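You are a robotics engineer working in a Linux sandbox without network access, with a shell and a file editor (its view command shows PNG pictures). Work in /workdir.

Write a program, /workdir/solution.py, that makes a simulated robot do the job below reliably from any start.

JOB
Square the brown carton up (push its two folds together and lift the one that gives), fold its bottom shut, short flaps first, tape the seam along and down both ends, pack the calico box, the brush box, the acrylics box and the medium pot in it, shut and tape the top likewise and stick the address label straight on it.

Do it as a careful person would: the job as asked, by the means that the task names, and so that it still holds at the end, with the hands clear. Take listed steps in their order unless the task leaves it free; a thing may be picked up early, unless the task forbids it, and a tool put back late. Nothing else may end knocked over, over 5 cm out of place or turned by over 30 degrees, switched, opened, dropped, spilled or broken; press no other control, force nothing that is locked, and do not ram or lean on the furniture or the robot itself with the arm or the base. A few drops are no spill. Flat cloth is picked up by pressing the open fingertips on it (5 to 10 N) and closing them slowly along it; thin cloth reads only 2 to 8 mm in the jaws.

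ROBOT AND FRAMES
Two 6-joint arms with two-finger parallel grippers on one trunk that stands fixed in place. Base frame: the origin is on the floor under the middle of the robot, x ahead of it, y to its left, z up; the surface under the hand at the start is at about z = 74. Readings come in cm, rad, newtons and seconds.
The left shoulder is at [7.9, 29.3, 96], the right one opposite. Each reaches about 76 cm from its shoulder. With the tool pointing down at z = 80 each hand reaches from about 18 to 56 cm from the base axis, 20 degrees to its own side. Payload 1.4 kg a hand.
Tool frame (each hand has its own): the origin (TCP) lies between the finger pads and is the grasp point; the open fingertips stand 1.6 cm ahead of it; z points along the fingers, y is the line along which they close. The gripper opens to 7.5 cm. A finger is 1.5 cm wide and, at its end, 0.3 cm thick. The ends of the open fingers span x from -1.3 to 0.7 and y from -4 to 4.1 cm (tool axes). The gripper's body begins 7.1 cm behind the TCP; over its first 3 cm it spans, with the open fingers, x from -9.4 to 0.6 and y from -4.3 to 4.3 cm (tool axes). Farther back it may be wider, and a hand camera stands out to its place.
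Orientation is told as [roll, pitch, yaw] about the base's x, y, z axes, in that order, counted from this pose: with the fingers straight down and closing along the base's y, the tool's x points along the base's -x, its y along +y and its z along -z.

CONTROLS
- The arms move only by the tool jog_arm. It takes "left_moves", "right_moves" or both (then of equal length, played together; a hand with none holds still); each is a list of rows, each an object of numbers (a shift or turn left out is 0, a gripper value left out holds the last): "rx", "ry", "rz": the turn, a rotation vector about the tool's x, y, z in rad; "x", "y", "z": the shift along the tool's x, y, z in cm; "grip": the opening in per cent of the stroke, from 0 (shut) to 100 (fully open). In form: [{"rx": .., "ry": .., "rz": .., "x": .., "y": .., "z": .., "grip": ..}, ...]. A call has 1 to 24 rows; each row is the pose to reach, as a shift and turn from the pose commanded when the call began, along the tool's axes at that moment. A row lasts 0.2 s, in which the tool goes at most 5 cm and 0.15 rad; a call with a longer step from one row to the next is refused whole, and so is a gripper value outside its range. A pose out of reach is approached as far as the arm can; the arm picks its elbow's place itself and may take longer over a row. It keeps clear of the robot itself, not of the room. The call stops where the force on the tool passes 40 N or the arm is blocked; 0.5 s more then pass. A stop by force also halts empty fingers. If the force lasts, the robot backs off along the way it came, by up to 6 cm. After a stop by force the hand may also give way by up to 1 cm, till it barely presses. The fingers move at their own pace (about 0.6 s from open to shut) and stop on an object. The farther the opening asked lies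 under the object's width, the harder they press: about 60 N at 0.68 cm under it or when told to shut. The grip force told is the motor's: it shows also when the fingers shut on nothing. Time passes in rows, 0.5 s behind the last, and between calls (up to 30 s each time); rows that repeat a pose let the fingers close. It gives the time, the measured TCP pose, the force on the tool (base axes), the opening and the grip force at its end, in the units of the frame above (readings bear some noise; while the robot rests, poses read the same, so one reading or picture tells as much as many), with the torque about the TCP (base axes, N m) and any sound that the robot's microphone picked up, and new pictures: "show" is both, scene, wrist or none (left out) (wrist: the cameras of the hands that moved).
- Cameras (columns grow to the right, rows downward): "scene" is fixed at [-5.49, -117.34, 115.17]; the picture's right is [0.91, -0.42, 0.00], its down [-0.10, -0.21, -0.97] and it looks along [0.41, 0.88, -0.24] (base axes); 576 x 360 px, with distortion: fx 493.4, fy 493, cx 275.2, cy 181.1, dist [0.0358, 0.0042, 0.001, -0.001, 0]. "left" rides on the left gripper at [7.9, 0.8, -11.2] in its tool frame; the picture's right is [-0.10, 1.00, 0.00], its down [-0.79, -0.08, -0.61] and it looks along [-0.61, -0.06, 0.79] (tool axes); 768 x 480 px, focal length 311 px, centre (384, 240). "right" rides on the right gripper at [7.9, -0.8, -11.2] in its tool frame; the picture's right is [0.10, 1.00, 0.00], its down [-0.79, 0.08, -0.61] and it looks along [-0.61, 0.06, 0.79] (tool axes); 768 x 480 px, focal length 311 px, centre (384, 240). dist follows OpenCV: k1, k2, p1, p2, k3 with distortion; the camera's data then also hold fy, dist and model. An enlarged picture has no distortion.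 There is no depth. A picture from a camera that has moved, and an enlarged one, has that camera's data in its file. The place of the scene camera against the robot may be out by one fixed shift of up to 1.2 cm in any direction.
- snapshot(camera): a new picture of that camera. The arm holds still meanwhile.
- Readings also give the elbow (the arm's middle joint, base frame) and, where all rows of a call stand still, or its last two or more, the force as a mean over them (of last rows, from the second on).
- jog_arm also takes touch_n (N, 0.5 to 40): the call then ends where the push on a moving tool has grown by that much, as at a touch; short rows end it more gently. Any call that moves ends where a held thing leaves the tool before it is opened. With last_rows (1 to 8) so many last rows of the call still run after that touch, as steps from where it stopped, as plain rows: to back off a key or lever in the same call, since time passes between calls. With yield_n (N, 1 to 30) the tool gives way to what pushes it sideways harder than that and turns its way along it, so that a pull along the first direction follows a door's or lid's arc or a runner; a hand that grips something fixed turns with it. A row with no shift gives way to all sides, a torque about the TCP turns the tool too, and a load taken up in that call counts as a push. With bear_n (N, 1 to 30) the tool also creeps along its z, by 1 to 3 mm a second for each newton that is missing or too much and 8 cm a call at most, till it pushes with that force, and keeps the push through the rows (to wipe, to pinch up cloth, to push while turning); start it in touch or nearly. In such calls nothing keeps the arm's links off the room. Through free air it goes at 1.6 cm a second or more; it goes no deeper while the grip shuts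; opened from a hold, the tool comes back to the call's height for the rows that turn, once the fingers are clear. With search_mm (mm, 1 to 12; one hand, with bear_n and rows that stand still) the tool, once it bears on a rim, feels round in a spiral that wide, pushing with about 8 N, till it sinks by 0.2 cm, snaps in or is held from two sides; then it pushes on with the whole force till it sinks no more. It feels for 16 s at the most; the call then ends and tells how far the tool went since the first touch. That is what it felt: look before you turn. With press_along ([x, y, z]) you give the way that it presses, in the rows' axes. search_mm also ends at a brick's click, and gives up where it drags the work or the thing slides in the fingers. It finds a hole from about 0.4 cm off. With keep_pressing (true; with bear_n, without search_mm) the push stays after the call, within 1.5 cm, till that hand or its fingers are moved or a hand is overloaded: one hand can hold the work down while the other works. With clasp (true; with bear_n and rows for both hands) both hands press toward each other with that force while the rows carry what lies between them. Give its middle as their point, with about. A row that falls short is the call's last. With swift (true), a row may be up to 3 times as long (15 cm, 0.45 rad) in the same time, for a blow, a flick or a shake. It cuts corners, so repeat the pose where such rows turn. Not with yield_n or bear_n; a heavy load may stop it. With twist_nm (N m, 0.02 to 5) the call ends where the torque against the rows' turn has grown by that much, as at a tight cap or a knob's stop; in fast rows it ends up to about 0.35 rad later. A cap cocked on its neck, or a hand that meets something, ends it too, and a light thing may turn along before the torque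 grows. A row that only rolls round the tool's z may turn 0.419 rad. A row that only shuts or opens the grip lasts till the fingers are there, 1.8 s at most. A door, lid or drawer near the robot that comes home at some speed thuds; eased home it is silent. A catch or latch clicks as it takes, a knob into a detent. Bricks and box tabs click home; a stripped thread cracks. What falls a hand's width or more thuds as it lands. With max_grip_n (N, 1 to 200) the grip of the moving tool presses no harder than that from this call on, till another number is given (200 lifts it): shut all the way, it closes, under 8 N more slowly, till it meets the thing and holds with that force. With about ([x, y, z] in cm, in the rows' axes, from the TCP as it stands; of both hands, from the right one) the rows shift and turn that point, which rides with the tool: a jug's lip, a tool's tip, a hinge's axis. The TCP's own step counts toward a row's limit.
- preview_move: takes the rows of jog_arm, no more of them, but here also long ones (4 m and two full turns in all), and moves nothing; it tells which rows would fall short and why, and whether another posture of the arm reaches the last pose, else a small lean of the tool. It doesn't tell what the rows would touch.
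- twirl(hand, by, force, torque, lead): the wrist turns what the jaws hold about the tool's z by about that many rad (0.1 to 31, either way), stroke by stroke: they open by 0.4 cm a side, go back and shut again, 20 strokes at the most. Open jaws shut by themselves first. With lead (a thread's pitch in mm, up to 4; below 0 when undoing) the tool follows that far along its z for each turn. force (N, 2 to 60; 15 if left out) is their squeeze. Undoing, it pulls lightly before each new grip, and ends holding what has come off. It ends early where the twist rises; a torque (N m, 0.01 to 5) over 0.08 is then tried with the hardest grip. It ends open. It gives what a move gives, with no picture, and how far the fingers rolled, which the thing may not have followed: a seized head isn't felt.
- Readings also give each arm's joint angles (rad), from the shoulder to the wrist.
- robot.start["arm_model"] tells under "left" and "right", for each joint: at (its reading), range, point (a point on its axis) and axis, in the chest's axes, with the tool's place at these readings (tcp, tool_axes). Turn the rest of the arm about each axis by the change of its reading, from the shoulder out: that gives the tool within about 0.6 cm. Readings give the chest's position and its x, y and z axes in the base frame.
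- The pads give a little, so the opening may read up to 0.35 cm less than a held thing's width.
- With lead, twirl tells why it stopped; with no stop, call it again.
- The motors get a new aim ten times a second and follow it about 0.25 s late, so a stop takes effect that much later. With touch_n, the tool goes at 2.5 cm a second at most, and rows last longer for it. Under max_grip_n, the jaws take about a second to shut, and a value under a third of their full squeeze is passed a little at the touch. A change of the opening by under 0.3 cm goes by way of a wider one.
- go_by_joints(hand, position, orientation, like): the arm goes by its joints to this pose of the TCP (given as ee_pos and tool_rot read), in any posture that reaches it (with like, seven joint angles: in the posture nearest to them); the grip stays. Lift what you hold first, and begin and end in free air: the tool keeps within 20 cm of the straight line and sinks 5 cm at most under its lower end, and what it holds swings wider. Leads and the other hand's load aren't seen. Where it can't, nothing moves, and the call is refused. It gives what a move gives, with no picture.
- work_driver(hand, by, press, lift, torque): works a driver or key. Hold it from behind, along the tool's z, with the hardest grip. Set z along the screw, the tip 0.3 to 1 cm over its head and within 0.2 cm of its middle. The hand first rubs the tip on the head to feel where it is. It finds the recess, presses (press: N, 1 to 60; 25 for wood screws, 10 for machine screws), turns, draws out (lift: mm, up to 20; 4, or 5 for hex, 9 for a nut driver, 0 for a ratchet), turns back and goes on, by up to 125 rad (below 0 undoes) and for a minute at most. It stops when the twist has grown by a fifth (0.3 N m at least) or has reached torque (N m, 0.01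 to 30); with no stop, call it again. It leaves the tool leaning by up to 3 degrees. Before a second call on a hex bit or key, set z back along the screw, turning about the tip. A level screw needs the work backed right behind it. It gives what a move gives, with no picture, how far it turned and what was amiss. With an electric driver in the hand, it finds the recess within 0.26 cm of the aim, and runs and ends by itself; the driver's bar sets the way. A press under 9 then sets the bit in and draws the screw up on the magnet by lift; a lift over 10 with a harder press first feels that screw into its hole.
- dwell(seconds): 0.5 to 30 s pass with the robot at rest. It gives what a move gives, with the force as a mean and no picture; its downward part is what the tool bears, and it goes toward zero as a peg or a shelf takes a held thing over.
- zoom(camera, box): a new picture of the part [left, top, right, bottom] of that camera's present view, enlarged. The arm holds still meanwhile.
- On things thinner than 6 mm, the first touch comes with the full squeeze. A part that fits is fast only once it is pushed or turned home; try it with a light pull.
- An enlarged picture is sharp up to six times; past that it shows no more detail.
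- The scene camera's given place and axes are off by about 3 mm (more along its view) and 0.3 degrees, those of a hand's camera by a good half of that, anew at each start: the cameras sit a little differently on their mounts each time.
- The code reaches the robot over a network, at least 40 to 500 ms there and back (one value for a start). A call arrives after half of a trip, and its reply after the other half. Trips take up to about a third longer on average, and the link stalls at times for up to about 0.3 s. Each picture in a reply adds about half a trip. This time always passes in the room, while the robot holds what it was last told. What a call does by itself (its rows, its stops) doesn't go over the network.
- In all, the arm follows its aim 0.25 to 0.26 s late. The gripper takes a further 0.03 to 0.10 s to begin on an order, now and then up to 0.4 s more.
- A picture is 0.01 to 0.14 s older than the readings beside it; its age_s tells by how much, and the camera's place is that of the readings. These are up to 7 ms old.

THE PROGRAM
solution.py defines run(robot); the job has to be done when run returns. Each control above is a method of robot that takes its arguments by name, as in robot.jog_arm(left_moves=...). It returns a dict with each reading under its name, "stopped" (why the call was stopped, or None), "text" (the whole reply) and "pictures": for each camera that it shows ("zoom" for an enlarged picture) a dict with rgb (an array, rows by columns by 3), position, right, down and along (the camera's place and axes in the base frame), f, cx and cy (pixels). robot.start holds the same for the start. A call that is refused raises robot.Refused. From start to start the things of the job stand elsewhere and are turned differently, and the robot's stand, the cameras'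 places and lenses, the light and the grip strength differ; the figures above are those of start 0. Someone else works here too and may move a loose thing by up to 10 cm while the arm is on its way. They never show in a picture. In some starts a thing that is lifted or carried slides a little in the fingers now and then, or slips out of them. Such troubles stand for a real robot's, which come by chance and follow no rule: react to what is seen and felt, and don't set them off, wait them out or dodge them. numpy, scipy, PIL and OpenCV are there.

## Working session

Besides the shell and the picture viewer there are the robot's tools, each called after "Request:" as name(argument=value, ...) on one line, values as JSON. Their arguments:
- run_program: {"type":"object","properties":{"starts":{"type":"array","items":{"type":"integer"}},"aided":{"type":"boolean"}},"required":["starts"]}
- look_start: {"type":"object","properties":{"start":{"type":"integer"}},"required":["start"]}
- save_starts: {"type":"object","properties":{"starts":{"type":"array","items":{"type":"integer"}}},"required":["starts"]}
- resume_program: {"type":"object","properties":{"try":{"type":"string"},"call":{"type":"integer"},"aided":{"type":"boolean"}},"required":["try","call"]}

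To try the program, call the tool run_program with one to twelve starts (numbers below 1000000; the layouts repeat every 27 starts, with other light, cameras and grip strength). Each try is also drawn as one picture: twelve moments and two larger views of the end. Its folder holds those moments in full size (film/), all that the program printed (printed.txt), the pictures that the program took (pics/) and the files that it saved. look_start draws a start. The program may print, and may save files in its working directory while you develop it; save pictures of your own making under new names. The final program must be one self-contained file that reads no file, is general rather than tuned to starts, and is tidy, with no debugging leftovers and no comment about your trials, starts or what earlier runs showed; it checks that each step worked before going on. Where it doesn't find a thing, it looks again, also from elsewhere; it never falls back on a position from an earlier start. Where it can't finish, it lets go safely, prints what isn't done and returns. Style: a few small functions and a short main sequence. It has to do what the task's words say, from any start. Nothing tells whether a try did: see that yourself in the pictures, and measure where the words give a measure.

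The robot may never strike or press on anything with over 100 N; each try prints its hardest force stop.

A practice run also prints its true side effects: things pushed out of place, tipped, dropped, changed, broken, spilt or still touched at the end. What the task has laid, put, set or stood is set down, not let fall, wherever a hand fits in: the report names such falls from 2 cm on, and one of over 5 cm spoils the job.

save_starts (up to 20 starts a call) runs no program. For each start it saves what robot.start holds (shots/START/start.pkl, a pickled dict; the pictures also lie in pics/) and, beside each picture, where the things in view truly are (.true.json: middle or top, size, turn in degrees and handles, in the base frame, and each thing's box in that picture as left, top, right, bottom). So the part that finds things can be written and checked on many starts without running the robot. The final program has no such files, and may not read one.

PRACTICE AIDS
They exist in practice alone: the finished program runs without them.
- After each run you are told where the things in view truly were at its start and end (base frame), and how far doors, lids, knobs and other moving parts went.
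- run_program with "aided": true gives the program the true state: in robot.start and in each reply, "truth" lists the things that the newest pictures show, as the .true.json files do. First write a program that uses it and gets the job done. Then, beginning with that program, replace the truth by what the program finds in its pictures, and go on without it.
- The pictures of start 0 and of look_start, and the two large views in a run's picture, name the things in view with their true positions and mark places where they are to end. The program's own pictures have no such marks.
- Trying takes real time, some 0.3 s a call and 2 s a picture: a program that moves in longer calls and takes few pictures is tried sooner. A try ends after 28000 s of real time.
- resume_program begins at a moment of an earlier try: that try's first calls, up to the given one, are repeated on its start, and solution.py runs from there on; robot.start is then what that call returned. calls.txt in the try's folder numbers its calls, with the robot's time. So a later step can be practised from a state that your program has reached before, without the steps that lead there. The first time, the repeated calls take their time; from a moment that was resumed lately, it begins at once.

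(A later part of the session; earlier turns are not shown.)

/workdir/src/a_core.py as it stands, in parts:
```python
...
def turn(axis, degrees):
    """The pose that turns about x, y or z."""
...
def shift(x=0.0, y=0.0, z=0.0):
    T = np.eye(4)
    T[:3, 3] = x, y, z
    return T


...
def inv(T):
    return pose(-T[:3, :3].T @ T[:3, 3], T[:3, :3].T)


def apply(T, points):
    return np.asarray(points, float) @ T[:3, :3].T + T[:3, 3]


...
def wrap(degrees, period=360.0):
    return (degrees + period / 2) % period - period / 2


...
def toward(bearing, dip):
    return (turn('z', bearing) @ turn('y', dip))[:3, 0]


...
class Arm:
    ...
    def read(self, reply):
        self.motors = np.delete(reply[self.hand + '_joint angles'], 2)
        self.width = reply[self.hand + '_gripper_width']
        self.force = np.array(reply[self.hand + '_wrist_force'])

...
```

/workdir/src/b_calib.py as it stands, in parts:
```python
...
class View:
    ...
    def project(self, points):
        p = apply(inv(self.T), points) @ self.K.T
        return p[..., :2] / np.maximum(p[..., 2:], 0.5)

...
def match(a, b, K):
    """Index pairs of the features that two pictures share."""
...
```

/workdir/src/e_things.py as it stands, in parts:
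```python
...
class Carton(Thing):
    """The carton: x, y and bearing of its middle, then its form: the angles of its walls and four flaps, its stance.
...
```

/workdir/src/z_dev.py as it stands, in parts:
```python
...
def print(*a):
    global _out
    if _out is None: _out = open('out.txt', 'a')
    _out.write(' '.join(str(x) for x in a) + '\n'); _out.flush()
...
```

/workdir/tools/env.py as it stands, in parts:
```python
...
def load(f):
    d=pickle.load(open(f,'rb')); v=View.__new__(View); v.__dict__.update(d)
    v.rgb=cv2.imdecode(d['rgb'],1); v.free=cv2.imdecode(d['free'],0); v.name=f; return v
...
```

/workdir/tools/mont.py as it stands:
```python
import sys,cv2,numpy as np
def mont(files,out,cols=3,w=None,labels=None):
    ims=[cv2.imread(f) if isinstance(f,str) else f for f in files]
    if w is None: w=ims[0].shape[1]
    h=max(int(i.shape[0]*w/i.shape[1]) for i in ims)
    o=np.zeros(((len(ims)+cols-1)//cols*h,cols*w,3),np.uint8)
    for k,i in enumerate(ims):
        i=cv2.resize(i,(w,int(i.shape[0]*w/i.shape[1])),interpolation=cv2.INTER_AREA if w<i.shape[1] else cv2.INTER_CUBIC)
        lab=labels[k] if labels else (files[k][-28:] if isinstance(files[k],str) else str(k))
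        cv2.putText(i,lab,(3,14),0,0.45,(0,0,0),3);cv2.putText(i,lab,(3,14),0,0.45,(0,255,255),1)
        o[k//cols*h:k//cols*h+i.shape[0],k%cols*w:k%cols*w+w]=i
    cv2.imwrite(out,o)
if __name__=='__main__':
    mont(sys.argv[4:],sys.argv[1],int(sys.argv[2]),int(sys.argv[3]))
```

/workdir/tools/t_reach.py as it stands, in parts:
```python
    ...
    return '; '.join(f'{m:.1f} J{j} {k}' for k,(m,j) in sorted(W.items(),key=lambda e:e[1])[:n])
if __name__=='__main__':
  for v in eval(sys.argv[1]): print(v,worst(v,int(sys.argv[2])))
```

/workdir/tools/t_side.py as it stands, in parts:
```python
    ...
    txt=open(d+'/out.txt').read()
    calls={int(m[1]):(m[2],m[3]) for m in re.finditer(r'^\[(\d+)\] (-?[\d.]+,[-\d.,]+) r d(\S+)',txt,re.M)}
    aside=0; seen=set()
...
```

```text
truly, at the start (base frame, cm): calico box middle [43.7, -6.7, 75.8], turned 16.0 degrees; brown carton inside top [47.4, -23.8, 81.8], turned -74.0 degrees; brush box middle [41.8, 0.1, 75.0], turned 16.0 degrees; acrylics box middle [35.9, 6.2, 75.7], turned 16.0 degrees; medium pot middle [43.7, 17.7, 75.9], turned -92.0 degrees; address label middle [59.6, 4.1, 81.5], turned -74.0 degrees; used flat brush middle [25.1, 47.0, 84.6], turned -45.0 degrees; used round brush middle [24.1, 46.7, 84.1], turned -45.0 degrees; used filbert brush middle [25.2, 48.2, 83.6], turned -45.0 degrees; brown brush pot middle [23.3, 48.8, 80.2], turned -45.0 degrees; brown carton left bottom flap middle [42.5, -21.6, 74.8], turned to 0.0 degrees (shut 90.0, open 0.0); brown carton front bottom flap middle [43.1, -25.0, 74.2], turned to 0.0 degrees (shut 90.0, open 0.0); brown carton left wall middle [50.4, -19.3, 74.8], turned to 2.0 degrees (shut 90.0, open 0.0); brown carton back bottom flap middle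 [47.2, -39.5, 75.1], turned to 0.0 degrees (shut 90.0, open 0.0); brown carton right bottom flap middle [48.6, -42.7, 74.4], turned to -0.0 degrees (shut 90.0, open 0.0); brown carton back wall middle [55.5, -37.1, 75.1], turned to 178.0 degrees (shut 90.0, open 0.0)
truly, at the end (base frame, cm): calico box middle [33.4, 19.7, 75.8], turned 46.0 degrees; brush box middle [51.2, 12.8, 75.0], turned 16.0 degrees; acrylics box middle [35.9, 6.2, 75.7], turned 16.0 degrees; medium pot middle [43.7, 17.7, 75.9], turned -92.0 degrees; address label middle [59.6, 4.1, 81.5], turned -74.0 degrees; brown brush pot middle [23.3, 48.8, 80.2], turned -45.0 degrees; red tape gun middle [54.8, -60.7, 76.7], turned 137.0 degrees
truly, parts that move: brown carton left bottom flap turns from 90 (shut) to 0 (open) degrees: 0 at the start, 0 to 112.9 on the way, 89.7 at the end; brown carton front bottom flap turns from 90 (shut) to 0 (open) degrees: 0 at the start, 0 to 90.3 on the way, 90 at the end; brown carton left wall turns from 90 (shut) to 0 (open) degrees: 2 at the start, 2 to 135 on the way, 90.1 at the end; brown carton back bottom flap turns from 90 (shut) to 0 (open) degrees: 0 at the start, 0 to 90.3 on the way, 89.7 at the end; brown carton right bottom flap turns from 90 (shut) to 0 (open) degrees: -0 at the start, -0 to 114.4 on the way, 89.7 at the end; brown carton back wall turns from 90 (shut) to 0 (open) degrees: 178 at the start, 45 to 178 on the way, 89.9 at the end; brown carton left top flap turns from 90 (shut) to 0 (open) degrees: 0 at the start, 0 to 0.7 on the way, 0.1 at the end; brown carton front top flap turns from 90 (shut) to 0 (open) degrees: 0 at the start, 0 to 3.4 on the way, 1.2 at the end

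start 129: the program ran to its end; ended at 2063 s after 804 calls; force stops 1, the hardest at 40 N; side effects: none; picture: runs/114_start129/film.png
truly, at the start (base frame, cm): calico box middle [48.5, -4.5, 75.8], turned 14.0 degrees; brown carton inside top [51.6, -24.9, 81.8], turned -101.0 degrees; brush box middle [38.9, -0.8, 75.0], turned 51.0 degrees; acrylics box middle [40.0, 19.8, 75.7], turned 151.0 degrees; medium pot middle [49.1, 13.1, 75.9], turned 107.0 degrees; address label middle [58.5, 6.9, 81.5], turned -76.0 degrees; brown carton front bottom flap middle [47.2, -24.0, 74.2], turned to 0.0 degrees (shut 90.0, open 0.0); brown carton left bottom flap middle [48.3, -20.6, 74.8], turned to 0.0 degrees (shut 90.0, open 0.0); brown carton back bottom flap middle [44.3, -38.7, 75.1], turned to 0.0 degrees (shut 90.0, open 0.0); brown carton right bottom flap middle [44.0, -42.2, 74.4], turned to -0.0 degrees (shut 90.0, open 0.0); brown carton left wall middle [56.4, -22.2, 74.8], turned to 2.0 degrees (shut 90.0, open 0.0); brown carton back wall middle [52.8, -40.4, 75.1], turned to 178.0 degrees (shut 90.0, open 0.0); label feeder middle [62.1, 7.8, 77.7], turned -76.0 degrees; brown carton right wall middle [52.1, -43.9, 74.4], turned to 2.0 degrees (shut 90.0, open 0.0); brown carton left top flap middle [64.5, -23.8, 74.8], turned to 0.0 degrees (shut 90.0, open 0.0); brown carton front top flap middle [64.2, -27.3, 74.2], turned to 0.0 degrees (shut 90.0, open 0.0)
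truly, at the end (base frame, cm): brown carton middle [52.3, -13.0, 79.0], turned -45.0 degrees; address label middle [48.4, -14.5, 84.0], turned -136.0 degrees; red tape gun middle [58.1, -47.3, 76.9], turned 48.0 degrees; used round brush middle [24.1, 46.7, 84.1], turned -45.0 degrees; used flat brush middle [25.1, 47.0, 84.6], turned -45.0 degrees; used filbert brush middle [25.2, 48.2, 83.6], turned -45.0 degrees; brown brush pot middle [23.3, 48.8, 80.2], turned -45.0 degrees; brown carton right wall middle [55.0, -26.5, 79.0], turned to 88.4 degrees (shut 90.0, open 0.0); brown carton right top flap middle [52.2, -23.9, 83.4], turned to 89.9 degrees (shut 90.0, open 0.0); brown carton back wall middle [41.8, -24.2, 79.0], turned to 91.6 degrees (shut 90.0, open 0.0); brown carton back top flap middle [44.5, -21.5, 83.8], turned to 89.9 degrees (shut 90.0, open 0.0); brown carton back bottom flap middle [44.5, -21.5, 74.2], turned to 90.0 degrees (shut 90.0, open 0.0); brown carton front top flap middle [49.7, -15.7, 83.8], turned to 90.2 degrees (shut 90.0, open 0.0)
truly, parts that move: brown carton front bottom flap turns from 90 (shut) to 0 (open) degrees: 0 at the start, -0.2 to 90.3 on the way, 90 at the end; brown carton left bottom flap turns from 90 (shut) to 0 (open) degrees: 0 at the start, -7.6 to 113.6 on the way, 89.7 at the end; brown carton back bottom flap turns from 90 (shut) to 0 (open) degrees: 0 at the start, 0 to 90.3 on the way, 90 at the end; brown carton right bottom flap turns from 90 (shut) to 0 (open) degrees: -0 at the start, -0 to 112.4 on the way, 89.7 at the end; brown carton left wall turns from 90 (shut) to 0 (open) degrees: 2 at the start, 2 to 135 on the way, 88.4 at the end; brown carton back wall turns from 90 (shut) to 0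 (open) degrees: 178 at the start, 45 to 178 on the way, 91.6 at the end; brown carton right wall turns from 90 (shut) to 0 (open) degrees: 2 at the start, 2 to 135 on the way, 88.4 at the end; brown carton left top flap turns from 90 (shut) to 0 (open) degrees: 0 at the start, -1.5 to 110.6 on the way, 89.9 at the end

start 130: the program ran to its end; ended at 1210 s after 500 calls; force stops 0; side effects: none; picture: runs/114_start130/film.png
truly, at the start (base frame, cm): brown carton middle [47.9, -12.0, 74.2], turned -74.0 degrees; calico box middle [40.2, 4.0, 75.8], turned 16.0 degrees; brown carton inside top [43.8, -13.2, 81.8], turned -74.0 degrees; brush box middle [38.2, 10.7, 75.0], turned 16.0 degrees; acrylics box middle [27.9, 18.3, 75.7], turned -150.0 degrees; medium pot middle [46.8, 27.6, 75.9], turned 43.0 degrees; address label middle [56.1, 14.8, 81.5], turned -74.0 degrees; brown carton left bottom flap middle [39.0, -10.9, 74.8], turned to 0.0 degrees (shut 90.0, open 0.0); brown carton front bottom flap middle [39.6, -14.4, 74.2], turned to 0.0 degrees (shut 90.0, open 0.0); brown carton back bottom flap middle [43.7, -28.8, 75.1], turned to 0.0 degrees (shut 90.0, open 0.0); brown carton left wall middle [46.9, -8.7, 74.8], turned to 2.0 degrees (shut 90.0, open 0.0); brown carton right bottom flap middle [45.1, -32.1, 74.4], turned to -0.0 degrees (shut 90.0, open 0.0); brown carton back wall middle [52.0, -26.4, 75.1], turned to 178.0 degrees (shut 90.0, open 0.0); label feeder middle [59.8, 15.8, 77.7], turned -74.0 degrees; brown carton left top flap middle [54.8, -6.4, 74.8], turned to 0.0 degrees (shut 90.0, open 0.0); brown carton right wall middle [53.0, -29.8, 74.4], turned to 2.0 degrees (shut 90.0, open 0.0)
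truly, at the end (base frame, cm): brown carton middle [53.7, -11.7, 79.0], turned -39.0 degrees; address label middle [49.7, -13.9, 84.0], turned -129.0 degrees; brown carton back top flap middle [46.5, -20.7, 83.8], turned to 89.8 degrees (shut 90.0, open 0.0); brown carton back wall middle [44.1, -23.7, 79.0], turned to 90.2 degrees (shut 90.0, open 0.0); brown carton left top flap middle [43.2, -13.1, 83.4], turned to 89.7 degrees (shut 90.0, open 0.0); brown carton right top flap middle [54.6, -22.4, 83.4], turned to 89.7 degrees (shut 90.0, open 0.0); brown carton front top flap middle [51.3, -14.7, 83.8], turned to 90.0 degrees (shut 90.0, open 0.0); brown carton back bottom flap middle [46.5, -20.7, 74.2], turned to 90.0 degrees (shut 90.0, open 0.0); brown carton left wall middle [40.2, -10.7, 79.0], turned to 89.8 degrees (shut 90.0, open 0.0); brown carton right wall middle [57.6, -24.8, 79.0], turned to 89.8 degrees (shut 90.0, open 0.0)
truly, parts that move: brown carton left bottom flap turns from 90 (shut) to 0 (open) degrees: 0 at the start, 0 to 108.9 on the way, 89.7 at the end; brown carton front bottom flap turns from 90 (shut) to 0 (open) degrees: 0 at the start, 0 to 90.3 on the way, 90 at the end; brown carton back bottom flap turns from 90 (shut) to 0 (open) degrees: 0 at the start, 0 to 90 on the way, 90 at the end; brown carton left wall turns from 90 (shut) to 0 (open) degrees: 2 at the start, 2 to 135 on the way, 89.8 at the end; brown carton right bottom flap turns from 90 (shut) to 0 (open) degrees: -0 at the start, -0 to 112.5 on the way, 89.7 at the end; brown carton back wall turns from 90 (shut) to 0 (open) degrees: 178 at the start, 45 to 178 on the way, 90.2 at the end; brown carton left top flap turns from 90 (shut) to 0 (open) degrees: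 0 at the start, 0 to 109.3 on the way, 89.7 at the end; brown carton right wall turns from 90 (shut) to 0 (open) degrees: 2 at the start, 2 to 135 on the way, 89.8 at the end
```

```bash
cd /workdir && ./ms 114 125
```

```text
## runs/114_start113
   [49] !! stopped in row 10 (left hand): blocked
[141] find carton FAILED s0.60 46.7,-15.0,-41.0,90.8 90,90,90,90 err .0,.2,.7,.1 91 F 90 89 90 90
   [179] !! stopped in row 4 (left hand): blocked
tape 59,59,60,59,58,56,56,55,56,54,60,40,10,11,43,39,42
strip 2 [28, 31, 30]
strip 3 [32, 31, 32]
   [310] !! the right forearm leant on something, up to 6 N
[321] find medium FAILED s0.00 43.3,19.9,-0.4  err -6.2,7.6,2.6 
Mishap: the medium pot is no longer where it was.
   at [321] pack_goods>pack>bring_near>carry>take
   [445] !! stopped in row 4 (left hand): blocked
tape 60,59,58,57,56,54,54,53,52,52,52,85,14,13,31,31,31
[473] find stuck  FAILED s0.47 50.1,-12.9,-39.5  err -5.1,-23.9,-52.5 
label False -1.5,4.0 0.0
label True -2.0,4.5 0.9
end 519 calls 1285 s real 1256 cpu 76
## runs/114_start114
   [61] !! stopped in row 12 (left hand): the force on the tool passed its limit at 40 N
tape 57,58,57,58,58,56,57,54,54,55,55,55,14,12,78,75,72
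strip 2 [23, 33, 37]
strip 3 [32, 30, 29]
Mishap: the calico box is no longer where it was.
   at [261] pack_goods>pack>bring_near>carry>take
   [488] !! stopped in row 4 (left hand): blocked
tape 59,57,59,56,55,55,54,54,54,55,55,56,15,14,54,46,40
[517] find stuck  FAILED s0.02 49.4,-13.0,-39.1  err -8.7,-29.0,-75.1 
label False -1.5,4.0 0.0
label True -1.6,3.7 -1.0
end 570 calls 1362 s real 1314 cpu 77
## runs/114_start117
   [98] !! stopped in row 2 (left hand): blocked
   (+1)
tape 1,59,58,59,55,54,53,54,53,49,48,49,11,12,25,65,61
Mishap: the tape does not cover the seam and both ends.
   at [205] close_carton
tape 63,60,56,55,54,53,53,53,52,57,49,51,11,11,70,72,74
strip 2 [38, 38, 35]
strip 3 [34, 35, 35]
[446] find medium FAILED s0.00 36.6,3.4,30.1  err -6.5,-6.8,1.1 
Mishap: the medium pot is no longer where it was.
   at [446] pack_goods>pack>take
   [493] !! stopped in row 7 (left hand): blocked
   [494] !! left meet the robot's body; short by 0.6 cm
   [505] !! stopped in row 11 (left hand): blocked
   (+1)
   [517] !! left meet the robot's body; short by 0.9 cm
   (+9)
Mishap: out of reach, approached as far as the arm can: row 1 (row 1: the arm would meet the robot's body; short by 0.9 cm.
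   at [536] close_carton>fold_long_flaps>crease_long_flap>move
   [555] !! left meet the robot's body; short by 0.5 cm
   (+9)
Mishap: out of reach, approached as far as the arm can: row 1 (row 1: the arm would meet the robot's body; short by 0.8 cm.
   at [574] close_carton>fold_long_flaps>crease_long_flap>move
   [592] !! left meet the robot's body; short by 0.4 cm
   (+9)
Mishap: out of reach, approached as far as the arm can: row 1 (row 1: the arm would meet the robot's body; short by 0.7 cm.
   at [611] close_carton>fold_long_flaps>crease_long_flap>move
tape 15,26,10,16,34,26,31,35,13,21,20,14,15,14,3,2,30
Mishap: the tape does not cover the seam and both ends.
   at [690] close_carton
tape 21,33,15,21,39,34,34,37,9,8,9,10,14,13,46,36,35
Mishap: the tape does not cover the seam and both ends.
   at [769] close_carton
tape 16,27,6,14,37,25,32,32,15,17,18,17,20,19,46,42,33
Mishap: the tape does not cover the seam and both ends.
   at [847] close_carton
GAVE UP top
end 851 calls 2052 s real 1976 cpu 139
## runs/114_start118
tape 58,57,56,55,54,54,54,53,55,54,64,68,11,9,58,54,53
strip 2 [29, 31, 30]
strip 3 [31, 34, 33]
   [281] !! the right forearm leant on something, up to 5 N
   (+1)
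tape 55,54,52,53,51,51,53,53,54,55,55,57,19,17,34,33,31
[499] find stuck  FAILED s0.01 50.2,-12.2,-38.2  err -10.2,-17.0,-58.2 
label False -1.5,4.0 0.0
label True -1.5,4.0 0.0
end 550 calls 1374 s real 1311 cpu 67
## runs/114_start119
Mishap: the right flap springs open again.
   at [150] close_carton>fold_long_flaps
tape 61,62,61,59,61,58,55,57,56,58,67,67,12,10,48,47,44
strip 2 [27, 30, 29]
strip 3 [33, 31, 32]
Mishap: a short flap does not fold.
   at [422] close_carton>crease_far_flap>check_folded
tape 55,55,56,54,55,52,51,52,52,53,54,21,18,16,38,31,33
[555] find stuck  FAILED s0.00 49.6,-12.8,-40.1  err -2.8,-24.3,-80.1 
label False -1.5,4.0 0.0
label True -1.8,4.8 -1.3
end 606 calls 1455 s real 1392 cpu 86
## runs/114_start121
   [49] !! stopped in row 12 (left hand): the force on the tool passed its limit at 40 N
   [161] !! stopped in row 17 (right hand): blocked
tape 1,1,1,1,1,1,0,1,1,1,50,53,13,27,3,2,2
Mishap: the tape does not cover the seam and both ends.
   at [192] close_carton
[200] find carton FAILED s0.57 46.6,-14.9,-42.8,88.7 98,92,105,92 err .4,-.1,.2,-1.3 90 F 90 90 90 90
tape 2,1,1,1,1,1,1,1,1,1,62,53,15,26,2,5,2
Mishap: the tape does not cover the seam and both ends.
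   at [256] close_carton
[264] find carton FAILED s0.52 45.7,-15.3,-43.4,88.5 85,92,101,93 err .5,-.3,.6,-1.5 90 F 90 90 90 90
   [308] !! stopped in row 17 (right hand): blocked
tape 0,1,2,2,1,1,2,1,1,50,66,54,14,29,2,2,4
Mishap: the tape does not cover the seam and both ends.
   at [339] close_carton
tape 0,3,1,1,1,1,1,1,1,25,61,52,14,24,2,3,3
Mishap: the tape does not cover the seam and both ends.
   at [419] close_carton
tape 1,2,1,1,1,1,1,1,1,32,64,56,13,25,2,1,1
Mishap: the tape does not cover the seam and both ends.
   at [501] close_carton
Mishap: the tape gun is not in the fingers.
   at [578] close_carton>run_tape>swing>send>_check>check_load
GAVE UP bottom
end 582 calls 1446 s real 1409 cpu 124
## runs/114_start122
tape 54,50,51,51,52,52,52,53,53,63,67,55,10,10,51,50,47
strip 2 [38, 37, 40]
strip 3 [36, 39, 37]
   [254] !! right meet the robot's body; short by 2.6 cm
   (+2)
tape 53,52,50,49,50,50,51,51,52,53,52,33,15,16,38,38,36
[483] find stuck  FAILED s0.00 49.7,-12.7,-40.0  err -3.8,-28.8,-36.0 
label False -1.5,4.0 0.0
label True -2.2,4.4 0.7
end 536 calls 1336 s real 1293 cpu 69
## runs/114_start123
tape 65,63,61,61,61,60,58,56,56,68,68,52,11,12,64,55,58
strip 2 [31, 29, 36]
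strip 3 [27, 32, 35]
tape 61,64,61,60,60,59,57,58,56,55,56,29,12,10,36,37,32
[480] find stuck  FAILED s0.04 49.7,-12.7,-38.2  err -7.8,-34.8,-51.2 
label False -1.5,4.0 0.0
label True -2.0,4.4 1.1
end 526 calls 1170 s real 1146 cpu 69
## runs/114_start124
   [166] !! stopped in row 4 (left hand): blocked
tape 64,65,64,63,62,61,62,61,59,58,59,66,10,10,56,51,50
strip 2 [27, 29, 33]
strip 3 [32, 33, 32]
Mishap: the brush box is not in the fingers.
   at [291] pack_goods>pack>lower_in>swing>send>_check>check_load
Mishap: the tape gun slipped out of the fingers.
   at [458] close_carton>run_tape
Mishap: the long flap is not between the fingers.
   at [503] close_carton>fold_long_flaps>pinch_flap
   [555] !! left meet the robot's body; short by 0.4 cm
   (+1)
   [587] !! heard: thud
tape 42,46,24,56,49,50,41,15,35,31,22,21,1,1,1,1,11
Mishap: the tape does not cover the seam and both ends.
   at [609] close_carton
   [647] !! left meet the robot's body; short by 0.4 cm
   (+1)
tape 37,47,23,61,46,43,41,18,31,26,24,28,7,15,0,1,9
Mishap: the tape does not cover the seam and both ends.
   at [704] close_carton
   [780] !! stopped in row 4 (left hand): blocked
   (+1)
tape 34,25,24,25,31,32,25,33,18,17,13,13,14,12,1,2,3
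Mishap: the tape does not cover the seam and both ends.
   at [804] close_carton
Mishap: the tape gun is not in the fingers.
   at [873] close_carton>run_tape>swing>send>_check>check_load
GAVE UP top
end 878 calls 2115 s real 2026 cpu 139
## runs/114_start128
   [231] !! heard: thud
Mishap: the tape gun is not in the fingers.
   at [231] close_carton>run_tape>swing>send>_check>check_load
[241] find tape g FAILED s0.33 51.8,-53.6,41.9  err -3.0,7.1,-95.1 
[244] find tape g FAILED s0.25 51.8,-53.6,41.9   
[244] find tape g FAILED s0.36 51.8,-53.6,41.9   
[247] find tape g FAILED s0.27 51.8,-53.6,41.9  err -3.0,7.1,-95.1 
[247] find tape g FAILED s0.20 51.8,-53.6,41.9  err -3.0,7.1,-95.1 
[247] find tape g FAILED s0.40 51.8,-53.6,41.9  err -3.0,7.1,-95.1 
[249] find tape g FAILED s0.33 51.8,-53.6,41.9  err -3.0,7.1,-95.1 
   [251] !! stopped in row 8 (left hand): blocked
Mishap: stopped in row 8 (left hand): the arm was blocked; the commanded pose is now the measured one.
   at [251] close_carton>ready_gun>locate>look_at>visit>travel>swing
[272] find tape g FAILED s0.27 51.8,-53.6,41.9  err -3.0,7.1,-95.1 
[275] find tape g FAILED s0.26 51.8,-53.6,41.9   
[275] find tape g FAILED s0.21 51.8,-53.6,41.9   
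[278] find tape g FAILED s0.27 51.8,-53.6,41.9  err -3.0,7.1,-95.1 
[278] find tape g FAILED s0.27 51.8,-53.6,41.9  err -3.0,7.1,-95.1 
[278] find tape g FAILED s0.19 51.8,-53.6,41.9  err -3.0,7.1,-95.1 
[280] find tape g FAILED s0.23 51.8,-53.6,41.9  err -3.0,7.1,-95.1 
   [281] !! left the arm is stretched; short by 2.4 cm
   [284] !! stopped in row 14 (left hand): blocked
Mishap: stopped in row 14 (left hand): the arm was blocked; the commanded pose is now the measured one.
   at [284] close_carton>ready_gun>locate>look_at>visit>travel>swing
   [292] !! left joint 4 at its end (1 is at the shoulder); short by 2.0 cm
[307] find tape g FAILED s0.20 51.8,-53.6,41.9  err -3.0,7.1,-95.1 
[310] find tape g FAILED s0.25 51.8,-53.6,41.9   
[310] find tape g FAILED s0.13 51.8,-53.6,41.9   
[313] find tape g FAILED s0.25 51.8,-53.6,41.9   
[313] find tape g FAILED s0.25 51.8,-53.6,41.9   
[313] find tape g FAILED s0.19 51.8,-53.6,41.9   
[315] find tape g FAILED s0.29 51.8,-53.6,41.9  err -3.0,7.1,-95.1 
   [317] !! stopped in row 8 (left hand): blocked
Mishap: stopped in row 8 (left hand): the arm was blocked; the commanded pose is now the measured one.
   at [317] close_carton>ready_gun>locate>look_at>visit>travel>swing
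[338] find tape g FAILED s0.20 51.8,-53.6,41.9  err -3.0,7.1,-95.1 
[341] find tape g FAILED s0.24 51.8,-53.6,41.9   
[341] find tape g FAILED s0.21 51.8,-53.6,41.9   
[344] find tape g FAILED s0.25 51.8,-53.6,41.9  err -3.0,7.1,-95.1 
[344] find tape g FAILED s0.27 51.8,-53.6,41.9  err -3.0,7.1,-95.1 
[344] find tape g FAILED s0.19 51.8,-53.6,41.9  err -3.0,7.1,-95.1 
[346] find tape g FAILED s0.29 51.8,-53.6,41.9  err -3.0,7.1,-95.1 
   [347] !! left the arm is stretched; short by 1.2 cm
   [350] !! stopped in row 13 (left hand): blocked
Mishap: stopped in row 13 (left hand): the arm was blocked; the commanded pose is now the measured one.
   at [350] close_carton>ready_gun>locate>look_at>visit>travel>swing
[359] find carton FAILED s0.51 45.9,-15.0,-41.6,89.2 87,98,91,117 err 10.3,16.8,34.2,-0.9 90 F 90 90 90 90
[374] find tape g FAILED s0.20 51.8,-53.6,41.9  err -3.0,7.1,-95.1 
[377] find tape g FAILED s0.25 51.8,-53.6,41.9   
[377] find tape g FAILED s0.34 51.8,-53.6,41.9   
[380] find tape g FAILED s0.27 51.8,-53.6,41.9  err -3.0,7.1,-95.1 
[380] find tape g FAILED s0.28 51.8,-53.6,41.9  err -3.0,7.1,-95.1 
[380] find tape g FAILED s0.22 51.8,-53.6,41.9  err -3.0,7.1,-95.1 
[382] find tape g FAILED s0.33 51.8,-53.6,41.9  err -3.0,7.1,-95.1 
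   [383] !! stopped in row 24 (left hand): blocked
   [384] !! heard: thud, thud
[385] find tape g FAILED s0.18 51.8,-53.6,41.9  err -3.0,7.1,-95.1 
[385] find tape g FAILED s0.33 51.8,-53.6,41.9  err -3.0,7.1,-95.1 
Mishap: the tape gun is not to be found.
   at [385] close_carton>ready_gun>locate
GAVE UP bottom
end 390 calls 1198 s real 1047 cpu 115
## runs/114_start129
   [60] !! stopped in row 12 (left hand): the force on the tool passed its limit at 40 N
[99] find tape g FAILED s0.57 66.8,-59.7,12.7  err -.2,.6,-1.3 
Mishap: the tape gun is no longer where it was.
   at [99] close_carton>ready_gun>carry>take
tape 52,51,52,51,51,52,52,53,53,52,52,43,15,15,49,45,48
strip 2 [26, 26, 31]
strip 3 [35, 30, 34]
Mishap: the brush box is no longer where it was.
   at [290] pack_goods>pack>bring_near>carry>take
Mishap: the tape gun is not in the fingers.
   at [471] close_carton>run_tape>move>send>_check>check_load
tape 21,32,24,31,54,58,46,14,17,14,14,26,8,7,2,2,33
Mishap: the tape does not cover the seam and both ends.
   at [555] close_carton
tape 21,33,29,19,54,61,60,41,9,8,7,23,12,13,2,2,33
Mishap: the tape does not cover the seam and both ends.
   at [629] close_carton
tape 61,57,56,58,54,55,54,52,53,53,52,60,14,14,38,37,34
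[720] find stuck  FAILED s0.00 48.4,-14.7,-44.3  err -10.1,-21.6,-58.3 
label False -1.5,4.0 0.0
label True -2.1,3.6 -1.7
[751] find tape g FAILED s0.58 57.4,-46.9,48.3  err -.7,.4,.3 
Mishap: the tape gun is no longer where it was.
   at [751] put_gun_back>carry>take
[764] find tape g FAILED s0.57 57.4,-47.1,48.1  err -.7,.2,.1 
Mishap: the tape gun is no longer where it was.
   at [764] put_gun_back>carry>take
[777] find tape g FAILED s0.54 57.8,-47.1,48.2  err -.3,.2,.2 
Mishap: the tape gun is no longer where it was.
   at [777] put_gun_back>carry>take
[790] find tape g FAILED s0.56 57.5,-47.0,48.2  err -.6,.3,.2 
Mishap: the tape gun is no longer where it was.
   at [790] put_gun_back>carry>take
[803] find tape g FAILED s0.55 57.5,-47.1,48.0  err -.6,.2,.0 
Mishap: the tape gun is no longer where it was.
   at [803] put_gun_back>carry>take
EXC Abort() experiment:2109 > steps:2107 > persevere:1901 > note_mishap:2035
end 804 calls 2062 s real 1937 cpu 159
## runs/114_start130
tape 56,57,56,55,54,53,53,54,54,56,58,56,11,10,58,57,55
strip 2 [30, 31, 33]
strip 3 [33, 32, 32]
   [427] !! stopped in row 4 (left hand): blocked
   (+1)
tape 57,55,55,55,53,54,53,52,52,53,55,45,21,11,34,30,30
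[456] find stuck  FAILED s0.06 50.2,-13.8,-38.8  err -5.9,-28.6,-54.8 
label False -1.5,4.0 0.0
label True -1.9,3.4 -0.3
end 500 calls 1210 s real 1188 cpu 66
```

```bash
cd /workdir && cp -r src bak/src_114 && awk '/checkpoint fold1/,/^tape/' runs/114_start121/out.txt | cut -c1-140 | head -50
```

```text
== checkpoint fold1 at call 148, 397 s, real 378
[150] find tape g  s0.86 56.2,-48.8,43.3   
[152] find tape g  s0.87 56.6,-48.9,41.6  err -.1,.2,-.4 
[158] find tape g  s0.59 56.6,-48.8,42.5  err 0,.2,1.5 
   [161] !! stopped in row 17 (right hand): blocked
[162] 14.5,-5.0,8.0 r d.7,0,-.9 F-1,-1,1 | C.3,0 y-0 W90 F 90 89 90 90
[163] 12.6,-5.0,5.0 r d1.3,.2,-.7 F-1,-1,0 | C.3,0 y-0 
[164] 12.7,-5.0,5.0,-5.0,0.0 r d.6,.2,-.9 F-5,-1,1 | C.3,0 y-0 
   [165] !! heard: rip
[165] 12.7,-4.5,5.0,-5.0,0.0 r d.6,.1,-.4 F-5,-1,1 | C.3,0 y-0 
   [166] !! heard: rip
[166] 13.3,-0.8,5.0,-5.0,0.0 r d-.1,-.4,-.6 F-5,-0,0 | C.3,0 y-0 
   [167] !! heard: rip
[167] 13.3,-0.5,5.0,-5.0,0.0 r d-.1,-.4,-.6 F-5,-0,0 | C.3,0 y-0 
[168] 13.3,2.4,2.0 r d.8,.4,.2 F-1,-1,-1 | C.3,0 y-0 W90 F 90 88 90 90
[169] 9.6,2.3,.0,.0,.0 r d1.0,-.1,-.6 F-0,-0,-0 | C.3,0 y-0 
[170] 9.0,2.7,.0,.0,.0 r d.8,-.2,-.5 F-0,-0,-1 | C.3,0 y-0 
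[171] 9.7,1.0,.0 r d.4,.1,-.1 F-0,-0,-0 | C.3,0 y-0 
   [172] !! heard: rip
[172] 10.1,0.9,0.0,-0.3,-7.0 r d2.6,-1.9,-3.4 F-2,-1,-1 | C.3,0 y-0 W90 F 90 90 90 90
[173] 5.7,-2.5,10.0,-0.5,-7.0 r d6.5,-2.6,-2.6 F-7,-2,2 | C-.1,-.2 y-1 
   [174] !! heard: snap
[177] 24.0,4.0,10.0 r d3.1,-.1,.4 F-1,-0,-1 | C-.1,.3 y-1 W90 F 90 90 ? 90
[186] find carton  s0.85 46.6,-14.9,-42.8,88.7 98,92,105,92 err .4,-.2,-.3,-1.0 90 F 90 90 90 90
tape 1,1,1,1,1,1,0,1,1,1,50,53,13,27,3,2,2
```

```bash
cd /workdir && cat tools/t_roll.py; cat tools/t_gun.py | head -30; ls runs/114_start121/v | awk -F_ '$1>135 && $1<200' | grep jpg | tr '\n' ' '
```

```text
exec(open('tools/env.py').read())
for d in sys.argv[1:]:
    L=pickle.load(open(d+'/log.pkl','rb')); txt=open(d+'/out.txt').read()
    calls={int(m[1]):m[2] for m in re.finditer(r'^\[(\d+)\] (-?[\d.]+,[-\d.,]+) r',txt,re.M)}
    heard={int(m[1]):m[2] for m in re.finditer(r'\[(\d+)\] !! heard: ([a-z, ]*)',txt)}
    o=[]
    for n,k,r in L:
        T={t['name']:t for t in r.get('truth',[])}
        if n not in calls or 'red tape gun' not in T or 'brown carton' not in T: continue
        a=[float(x) for x in calls[n].split(',')]
        if len(a)<5 or abs(a[3])+abs(a[4])<1: continue
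        g,c=T['red tape gun'],T['brown carton']; up=c['centre'][2]<82; yaw=-42+wrap(c['yaw']+42,180)
        K=shift(*(np.array(c['centre'][:2])+7.68*(-1 if up else 1)*toward(yaw+90,0)[:2]),83.95+.35 if up else 91.55)@turn('z',yaw)
        h=np.subtract(g['handles'][0],g['centre'])
        def R_(p): return (turn('z',yaw+p[0])@turn('x',90+p[1])@turn('z',p[2]-90))[:3,:3]
        p=least_squares(lambda p:np.r_[(R_(p)@[-9.4,-1.7,0]-h)/.05,(np.degrees(np.arccos(R_(p)[2,2]))-g['tilt'])/.3,p[0]/10],[0,0,a[2]]).x
        x=apply(inv(K),g['centre']+R_(p)@[14.15,-5.05,-.15])
        o.append(('\n  ' if a[:2]==[12.7,-5] else '')+f"{x[0]:.0f}:{x[1]:.1f}/{p[1]:.0f}"+(f"/{p[0]:.0f}" if a[2]>20 else '')+''.join(w[0] for w in heard.get(n,'').replace(' ','').split(',') if w))
    print(d[5:],' '.join(o))
exec(open('tools/env.py').read())
# believed fingertip in the true gun frame before each taping grip
for d in sys.argv[1:]:
    ck=pickle.load(open(d+'/ck_cal.pkl','rb')); L=pickle.load(open(d+'/log.pkl','rb')); a=Arm('right',ck['start']); a.__dict__.update(ck['arms']['right']); g=None; H=[]; o=[]
    for n,k,r in L:
        for t in r.get('truth',[]):
            if t['name']=='red tape gun': g=on_table(*t['centre'][:2],t['yaw'])
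        if k!='jog_arm' or g is None: continue
        q=np.delete(r['right_joint angles'],2); w=r['right_gripper_width']; p=apply(inv(g)@a.fk(q+a.offset),[0,0,1.6])-[-4.95,-1.7,1.1]
        if H and 3.6<H[-1][2]<4 and w<2.5 and q[5]>1.2: o.append(f"{n}:"+' '.join(f'{h[0][0]:.1f},{h[0][1]:.1f},{h[0][2]:.1f}' for h in H[-3:-1])+f' J3 {q[2]:.2f} y{p[1]:.1f} w{w:.1f}')
        H.append((p,q,w))
    print(d[14:],np.degrees(a.offset[3]).round(1),' | '.join(o[:2]).replace('0.','.'))
140_fcar.jpg 148_fcar.jpg 150_ftap.jpg 152_ftap.jpg 158_ftap.jpg 186_fcar.jpg 192_end.jpg 192_endl.jpg 193_mishap_s.jpg 
```

```bash
cd /workdir && cat > tools/t_roll2.py <<'E'
exec(open('tools/env.py').read())
def true_roller(r,tilt):
    T={t['name']:t for t in r.get('truth',[])}
    if 'red tape gun' not in T or 'brown carton' not in T: return None
    g,c=T['red tape gun'],T['brown carton']; up=c['centre'][2]<82; yaw=-42+wrap(c['yaw']+42,180)
    K=shift(*(np.array(c['centre'][:2])+7.68*(-1 if up else 1)*toward(yaw+90,0)[:2]),83.95+.35-.35 if up else 91.2)@turn('z',yaw)
    h=np.subtract(g['handles'][0],g['centre'])
    def R_(p): return (turn('z',yaw+p[0])@turn('x',90+p[1])@turn('z',p[2]-90))[:3,:3]
    p=least_squares(lambda p:np.r_[(R_(p)@[-9.4,-1.7,0]-h)/.05,(np.degrees(np.arccos(R_(p)[2,2]))-g['tilt'])/.3,p[0]/10],[0,0,tilt]).x
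    return apply(inv(K),g['centre']+R_(p)@[14.15,-5.05,-.15]),p
if __name__=='__main__':
  pat=sys.argv[1]; k0,k1=map(int,sys.argv[2].split(','))
  for d in sys.argv[3:]:
    L={n:r for n,k,r in pickle.load(open(d+'/log.pkl','rb'))}; txt=open(d+'/out.txt').read()
    calls=[(int(m[1]),m[2],m[3]) for m in re.finditer(r'^\[(\d+)\] (-?[\d.]+,[-\d.,]+) r d(\S+)',txt,re.M)]
    for i,(n,a,_) in enumerate(calls):
        if not re.match(pat,a): continue
        o=[]
        for n2,a2,dd in calls[i+k0:i+k1]:
            a2=[float(x) for x in a2.split(',')]; dd=[float(x) for x in dd.split(',')]; t=true_roller(L[n2],a2[2])
            o.append(f"b{a2[0]+dd[0]:.1f},{a2[1]+dd[2]:.1f} "+('?' if t is None else f"T{t[0][0]:.1f},{t[0][1]:.1f},{t[0][2]:.1f}/{t[1][2]-a2[2]:.0f}"))
        print(d[5:].replace('_start',':'),n,' | '.join(o))
E
python3 tools/t_roll2.py '9.7,1.0' 0,2 runs/114_start1{13,14,17,18,21,22,23,24,28,29}; python3 tools/t_roll2.py '14.5,-5' 0,4 runs/114_start121 runs/114_start122
```

```text
114:113 166 b9.4,1.2 T10.0,0.5,1.5/-0 | b9.2,1.1 T9.5,-0.7,1.3/-0
114:113 435 b9.2,1.1 T9.8,0.0,1.4/0 | b8.7,1.1 T9.1,0.2,1.1/-0
114:114 187 b9.6,1.3 T10.2,-0.1,1.5/0 | b9.3,1.1 T9.7,-0.6,1.3/-0
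114:114 479 b9.8,1.6 T10.2,0.1,1.4/0 | b9.2,1.5 T9.6,-0.5,1.2/-1
114:117 167 b9.7,1.4 T10.1,0.3,1.6/-0 | b9.3,1.3 T10.0,0.0,1.3/-1
114:117 256 b9.6,1.0 T9.9,0.0,1.4/-1 | b9.6,1.2 T10.1,-0.4,1.3/0
114:117 655 b9.9,0.9 T10.4,0.2,1.1/-0 | b9.8,1.1 T10.5,0.1,1.1/0
114:117 734 b9.5,0.8 T10.1,0.3,1.1/-1 | b9.6,1.0 T9.9,-0.1,1.1/-1
114:117 810 b9.5,1.0 T9.8,0.1,1.2/-1 | b9.5,1.1 T9.7,-0.1,1.1/-0
114:118 180 b9.7,1.2 T9.6,0.6,1.7/-0 | b9.2,1.1 T9.2,0.6,1.3/-1
114:118 460 b9.7,1.1 T9.9,0.3,1.5/1 | b9.3,1.0 T9.6,0.4,1.2/1
114:121 171 b10.1,0.9 T10.9,0.6,1.5/1 | b12.7,-2.5 T12.5,-1.8,-1.9/1
114:121 235 b10.5,1.1 T11.3,0.9,1.7/2 | b12.7,-2.7 T12.6,-1.1,-2.2/0
114:121 318 b10.0,0.9 T10.8,1.1,1.3/0 | b10.2,0.9 T10.9,0.9,1.3/1
114:121 398 b10.1,1.0 T10.8,1.3,1.4/1 | b12.8,-3.0 T12.7,-1.9,-2.6/1
114:121 480 b9.9,0.8 T10.7,1.6,1.6/1 | b12.7,-3.1 T12.7,-1.4,-2.4/1
114:121 571 b10.0,0.9 T10.7,1.2,1.4/1 | b1.2,0.9 T10.9,1.2,1.3/1
114:122 168 b9.1,0.9 T10.0,0.6,1.5/0 | b8.6,0.8 T9.3,-0.1,1.3/0
114:122 442 b10.0,1.1 T10.5,0.4,1.4/1 | b0.8,1.1 T10.3,0.5,1.2/0
114:123 155 b9.4,1.3 T9.7,0.1,1.6/-0 | b8.9,1.3 T9.4,-0.0,1.3/-0
114:123 439 b9.7,1.2 T9.8,0.3,1.4/-0 | b9.4,1.1 T9.5,-0.4,1.2/-1
114:124 150 b10.0,1.3 T10.1,-0.0,1.5/1 | b0.7,1.4 T10.1,0.4,1.3/0
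114:124 765 b10.2,1.0 T10.4,3.3,1.3/2 | b10.2,1.2 T10.4,3.4,1.3/1
114:128 203 b9.1,1.2 T9.8,0.6,1.5/0 | b8.7,1.2 T9.2,-0.3,1.3/0
114:129 195 b9.5,1.4 T10.3,0.5,1.5/1 | b9.2,1.3 T9.8,0.2,1.3/1
114:129 521 b9.2,1.1 T10.2,-0.2,1.2/1 | b8.8,1.2 T9.7,-0.2,1.2/1
114:129 595 b9.1,1.1 T10.2,0.3,1.1/1 | b8.6,1.1 T9.4,0.2,1.2/0
114:129 684 b9.3,1.2 T10.2,-0.2,1.3/-0 | b8.7,1.1 T9.5,-0.4,1.1/-0
114:121 162 b15.2,-5.9 T14.6,0.3,-5.4/-0 | b13.9,-5.7 T13.3,0.3,-5.2/1 | b13.3,-5.9 T12.6,0.4,-5.3/-1 | b13.3,-4.9 T12.6,0.4,-4.3/-1
114:121 226 b15.1,-5.9 T14.7,0.9,-5.6/-0 | b13.7,-5.6 T13.3,1.5,-5.2/1 | b13.2,-5.7 T12.7,1.5,-5.2/-0 | b13.2,-5.5 T12.7,1.0,-5.0/-0
114:121 309 b15.1,-5.8 T15.1,0.8,-5.4/-1 | b13.4,-5.4 T13.5,0.7,-5.1/0 | b12.9,-5.6 T12.5,0.6,-5.1/-2 | b12.8,-5.1 T12.5,0.6,-4.5/-1
114:121 389 b15.5,-5.3 T15.8,1.0,-5.0/0 | b13.9,-5.5 T14.2,0.8,-5.2/1 | b12.6,-5.7 T12.8,0.7,-5.4/-1 | b12.6,-5.4 T12.6,0.8,-5.0/-2
114:121 470 b15.0,-5.7 T14.9,1.2,-5.1/0 | b13.5,-5.6 T13.2,1.7,-4.9/1 | b13.0,-5.6 T12.8,1.6,-4.9/-0 | b12.9,-5.6 T12.9,1.7,-4.9/0
114:121 562 b15.2,-6.0 T15.7,0.9,-5.5/0 | b13.5,-5.6 T14.0,1.2,-5.0/0 | b12.3,-5.8 T12.7,0.7,-5.3/-2 | b12.2,-5.3 T12.7,0.9,-4.9/-2
114:122 161 b13.9,-5.5 T14.1,0.1,-4.9/-0 | b12.7,-5.7 T12.8,0.2,-5.0/0 | b13.0,-5.5 T12.6,0.2,-5.0/-0 | b13.0,-1.3 T12.6,-0.1,-0.7/-1
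114:122 433 b13.8,-6.3 T13.6,-0.2,-6.1/-1 | b13.1,-5.5 T12.6,0.3,-5.3/-0 | b13.1,-5.5 T12.5,0.2,-5.3/-0 | b13.1,-2.0 T12.6,-0.4,-1.8/-1
```

```bash
cd /workdir && cat tools/env.py | head -30; grep -n "def tape_contrast" -A16 src/d_see.py; cat > tools/t_strip.py <<'E'
exec(open('tools/env.py').read())
# unrolled picture of the seam and both ends: far view | near view
def unroll(v,K,s0,s1,res=11):
    s=np.arange(s0,s1,1/res); y=np.arange(-4,4,1/res); S,Y=np.meshgrid(s,y)
    P=np.stack([np.clip(S,-11.37,11.37),Y,.35-np.maximum(np.abs(S)-11.37,0)],-1)
    u=v.project(apply(K,P.reshape(-1,3))).reshape(*S.shape,2).astype(np.float32)
    return cv2.remap(v.rgb,u[...,0],u[...,1],cv2.INTER_CUBIC)
rows=[]
for f in sys.argv[2:]:
    far=load(f); near=load(f.replace('_end.','_endl.')); c=Carton(); c.values=far.info[1]
    im=np.hstack([unroll(near,c.mouth,-20,12),np.zeros((88,4,3),np.uint8),unroll(far,c.mouth,2,20)]).copy()
    cv2.putText(im,f.split('start')[1][:-8].replace('/v/',':'),(2,12),0,.42,(0,0,255),1); rows.append(im)
if len(rows)%2: rows.append(rows[0]*0)
cv2.imwrite(sys.argv[1],np.vstack([np.hstack(rows[i:i+2]) for i in range(0,len(rows),2)])[...,::-1])
E
python3 tools/t_strip.py tmp/a.png runs/114_start1{13,18,22,23}/v/*_end.pkl runs/114_start117/v/{205,690}_end.pkl runs/114_start129/v/{555,629}_end.pkl runs/114_start124/v/{609,804}_end.pkl
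```

```text
import glob,os,pickle,sys,json
os.environ['OPENBLAS_NUM_THREADS']='1'
for f in sorted(glob.glob('/workdir/src/[a-y]_*.py')): exec(compile(open(f).read(),f,'exec'))
np.set_printoptions(precision=2,suppress=True,linewidth=220)
sys.path.insert(0,'/workdir/tools')
from mont import mont
def load(f):
    d=pickle.load(open(f,'rb')); v=View.__new__(View); v.__dict__.update(d)
    v.rgb=cv2.imdecode(d['rgb'],1); v.free=cv2.imdecode(d['free'],0); v.name=f; return v
def start(s): return pickle.load(open(f'/workdir/shots/{s}/start.pkl','rb'))
def truth0(s):
    T={}
    for c in ['scene','left','right']:
        for t in json.load(open(f'/workdir/shots/{s}/pics/000_{c}.true.json'))['things']: T[t['name'].replace('brown carton ','')]=t
    return T
def draw_box(im,v,T,size,col=(0,255,0),k=1):
    P=np.array([[a,b,c] for a in(-1,1) for b in(-1,1) for c in(-1,1)])*np.array(size)/2; uv=((v.project(apply(T,P))+.5)*k-.5)
    for i in range(8):
        for b in(1,2,4):
            if not i&b: cv2.line(im,tuple((uv[i]*16).astype(int).tolist()),tuple((uv[i|b]*16).astype(int).tolist()),col,1,cv2.LINE_AA,4)
def draw_line(im,v,P,col=(0,255,0),closed=False,k=1):
    cv2.polylines(im,[(((v.project(P)+.5)*k-.5)*16).astype(np.int32)],closed,col,1,cv2.LINE_AA,4)

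def survey_views(d):
    V=[load(f) for f in sorted(glob.glob(d+'/v/*_sv*.pkl'))]
    for v in V: v.grey=np.median(V[HANDS.index(v.hand)].rgb[380:450,250:500],axis=(0,1))
    return V,pickle.load(open(d+'/ck_cal.pkl','rb'))['truth']
34:def tape_contrast(view, K, x, z=0.0):
35-    """How much the colour by the seam differs from that of the card beside it, at a place of the carton's mouth."""
36-    pixels = view.project(apply(K, lattice([x], (-1, 1, -4.2, 4.2), [z + 0.35])))
37-    colours = tint(np.array([cv2.getRectSubPix(view.rgb, (3, 3), pixel).mean((0, 1)) for pixel in pixels]))
38-    return np.linalg.norm([0.5, 0.5, -0.5, -0.5] @ colours * [1, 1, 0.3])
39-
40-
41-def prism(outline, low, high):
42-    return np.array([[x, y, z] for z in (low, high) for x, y in outline], float)
43-
44-
45-def block(xs, ys, zs):
46-    return prism([(xs[0], ys[0]), (xs[1], ys[0]), (xs[1], ys[1]), (xs[0], ys[1])], *zs)
47-
48-
49-def drum(x, y, radius, zs):
50-    return prism([(x, y) + radius * toward(a, 0)[:2] for a in range(0, 360, 20)], *zs)
```

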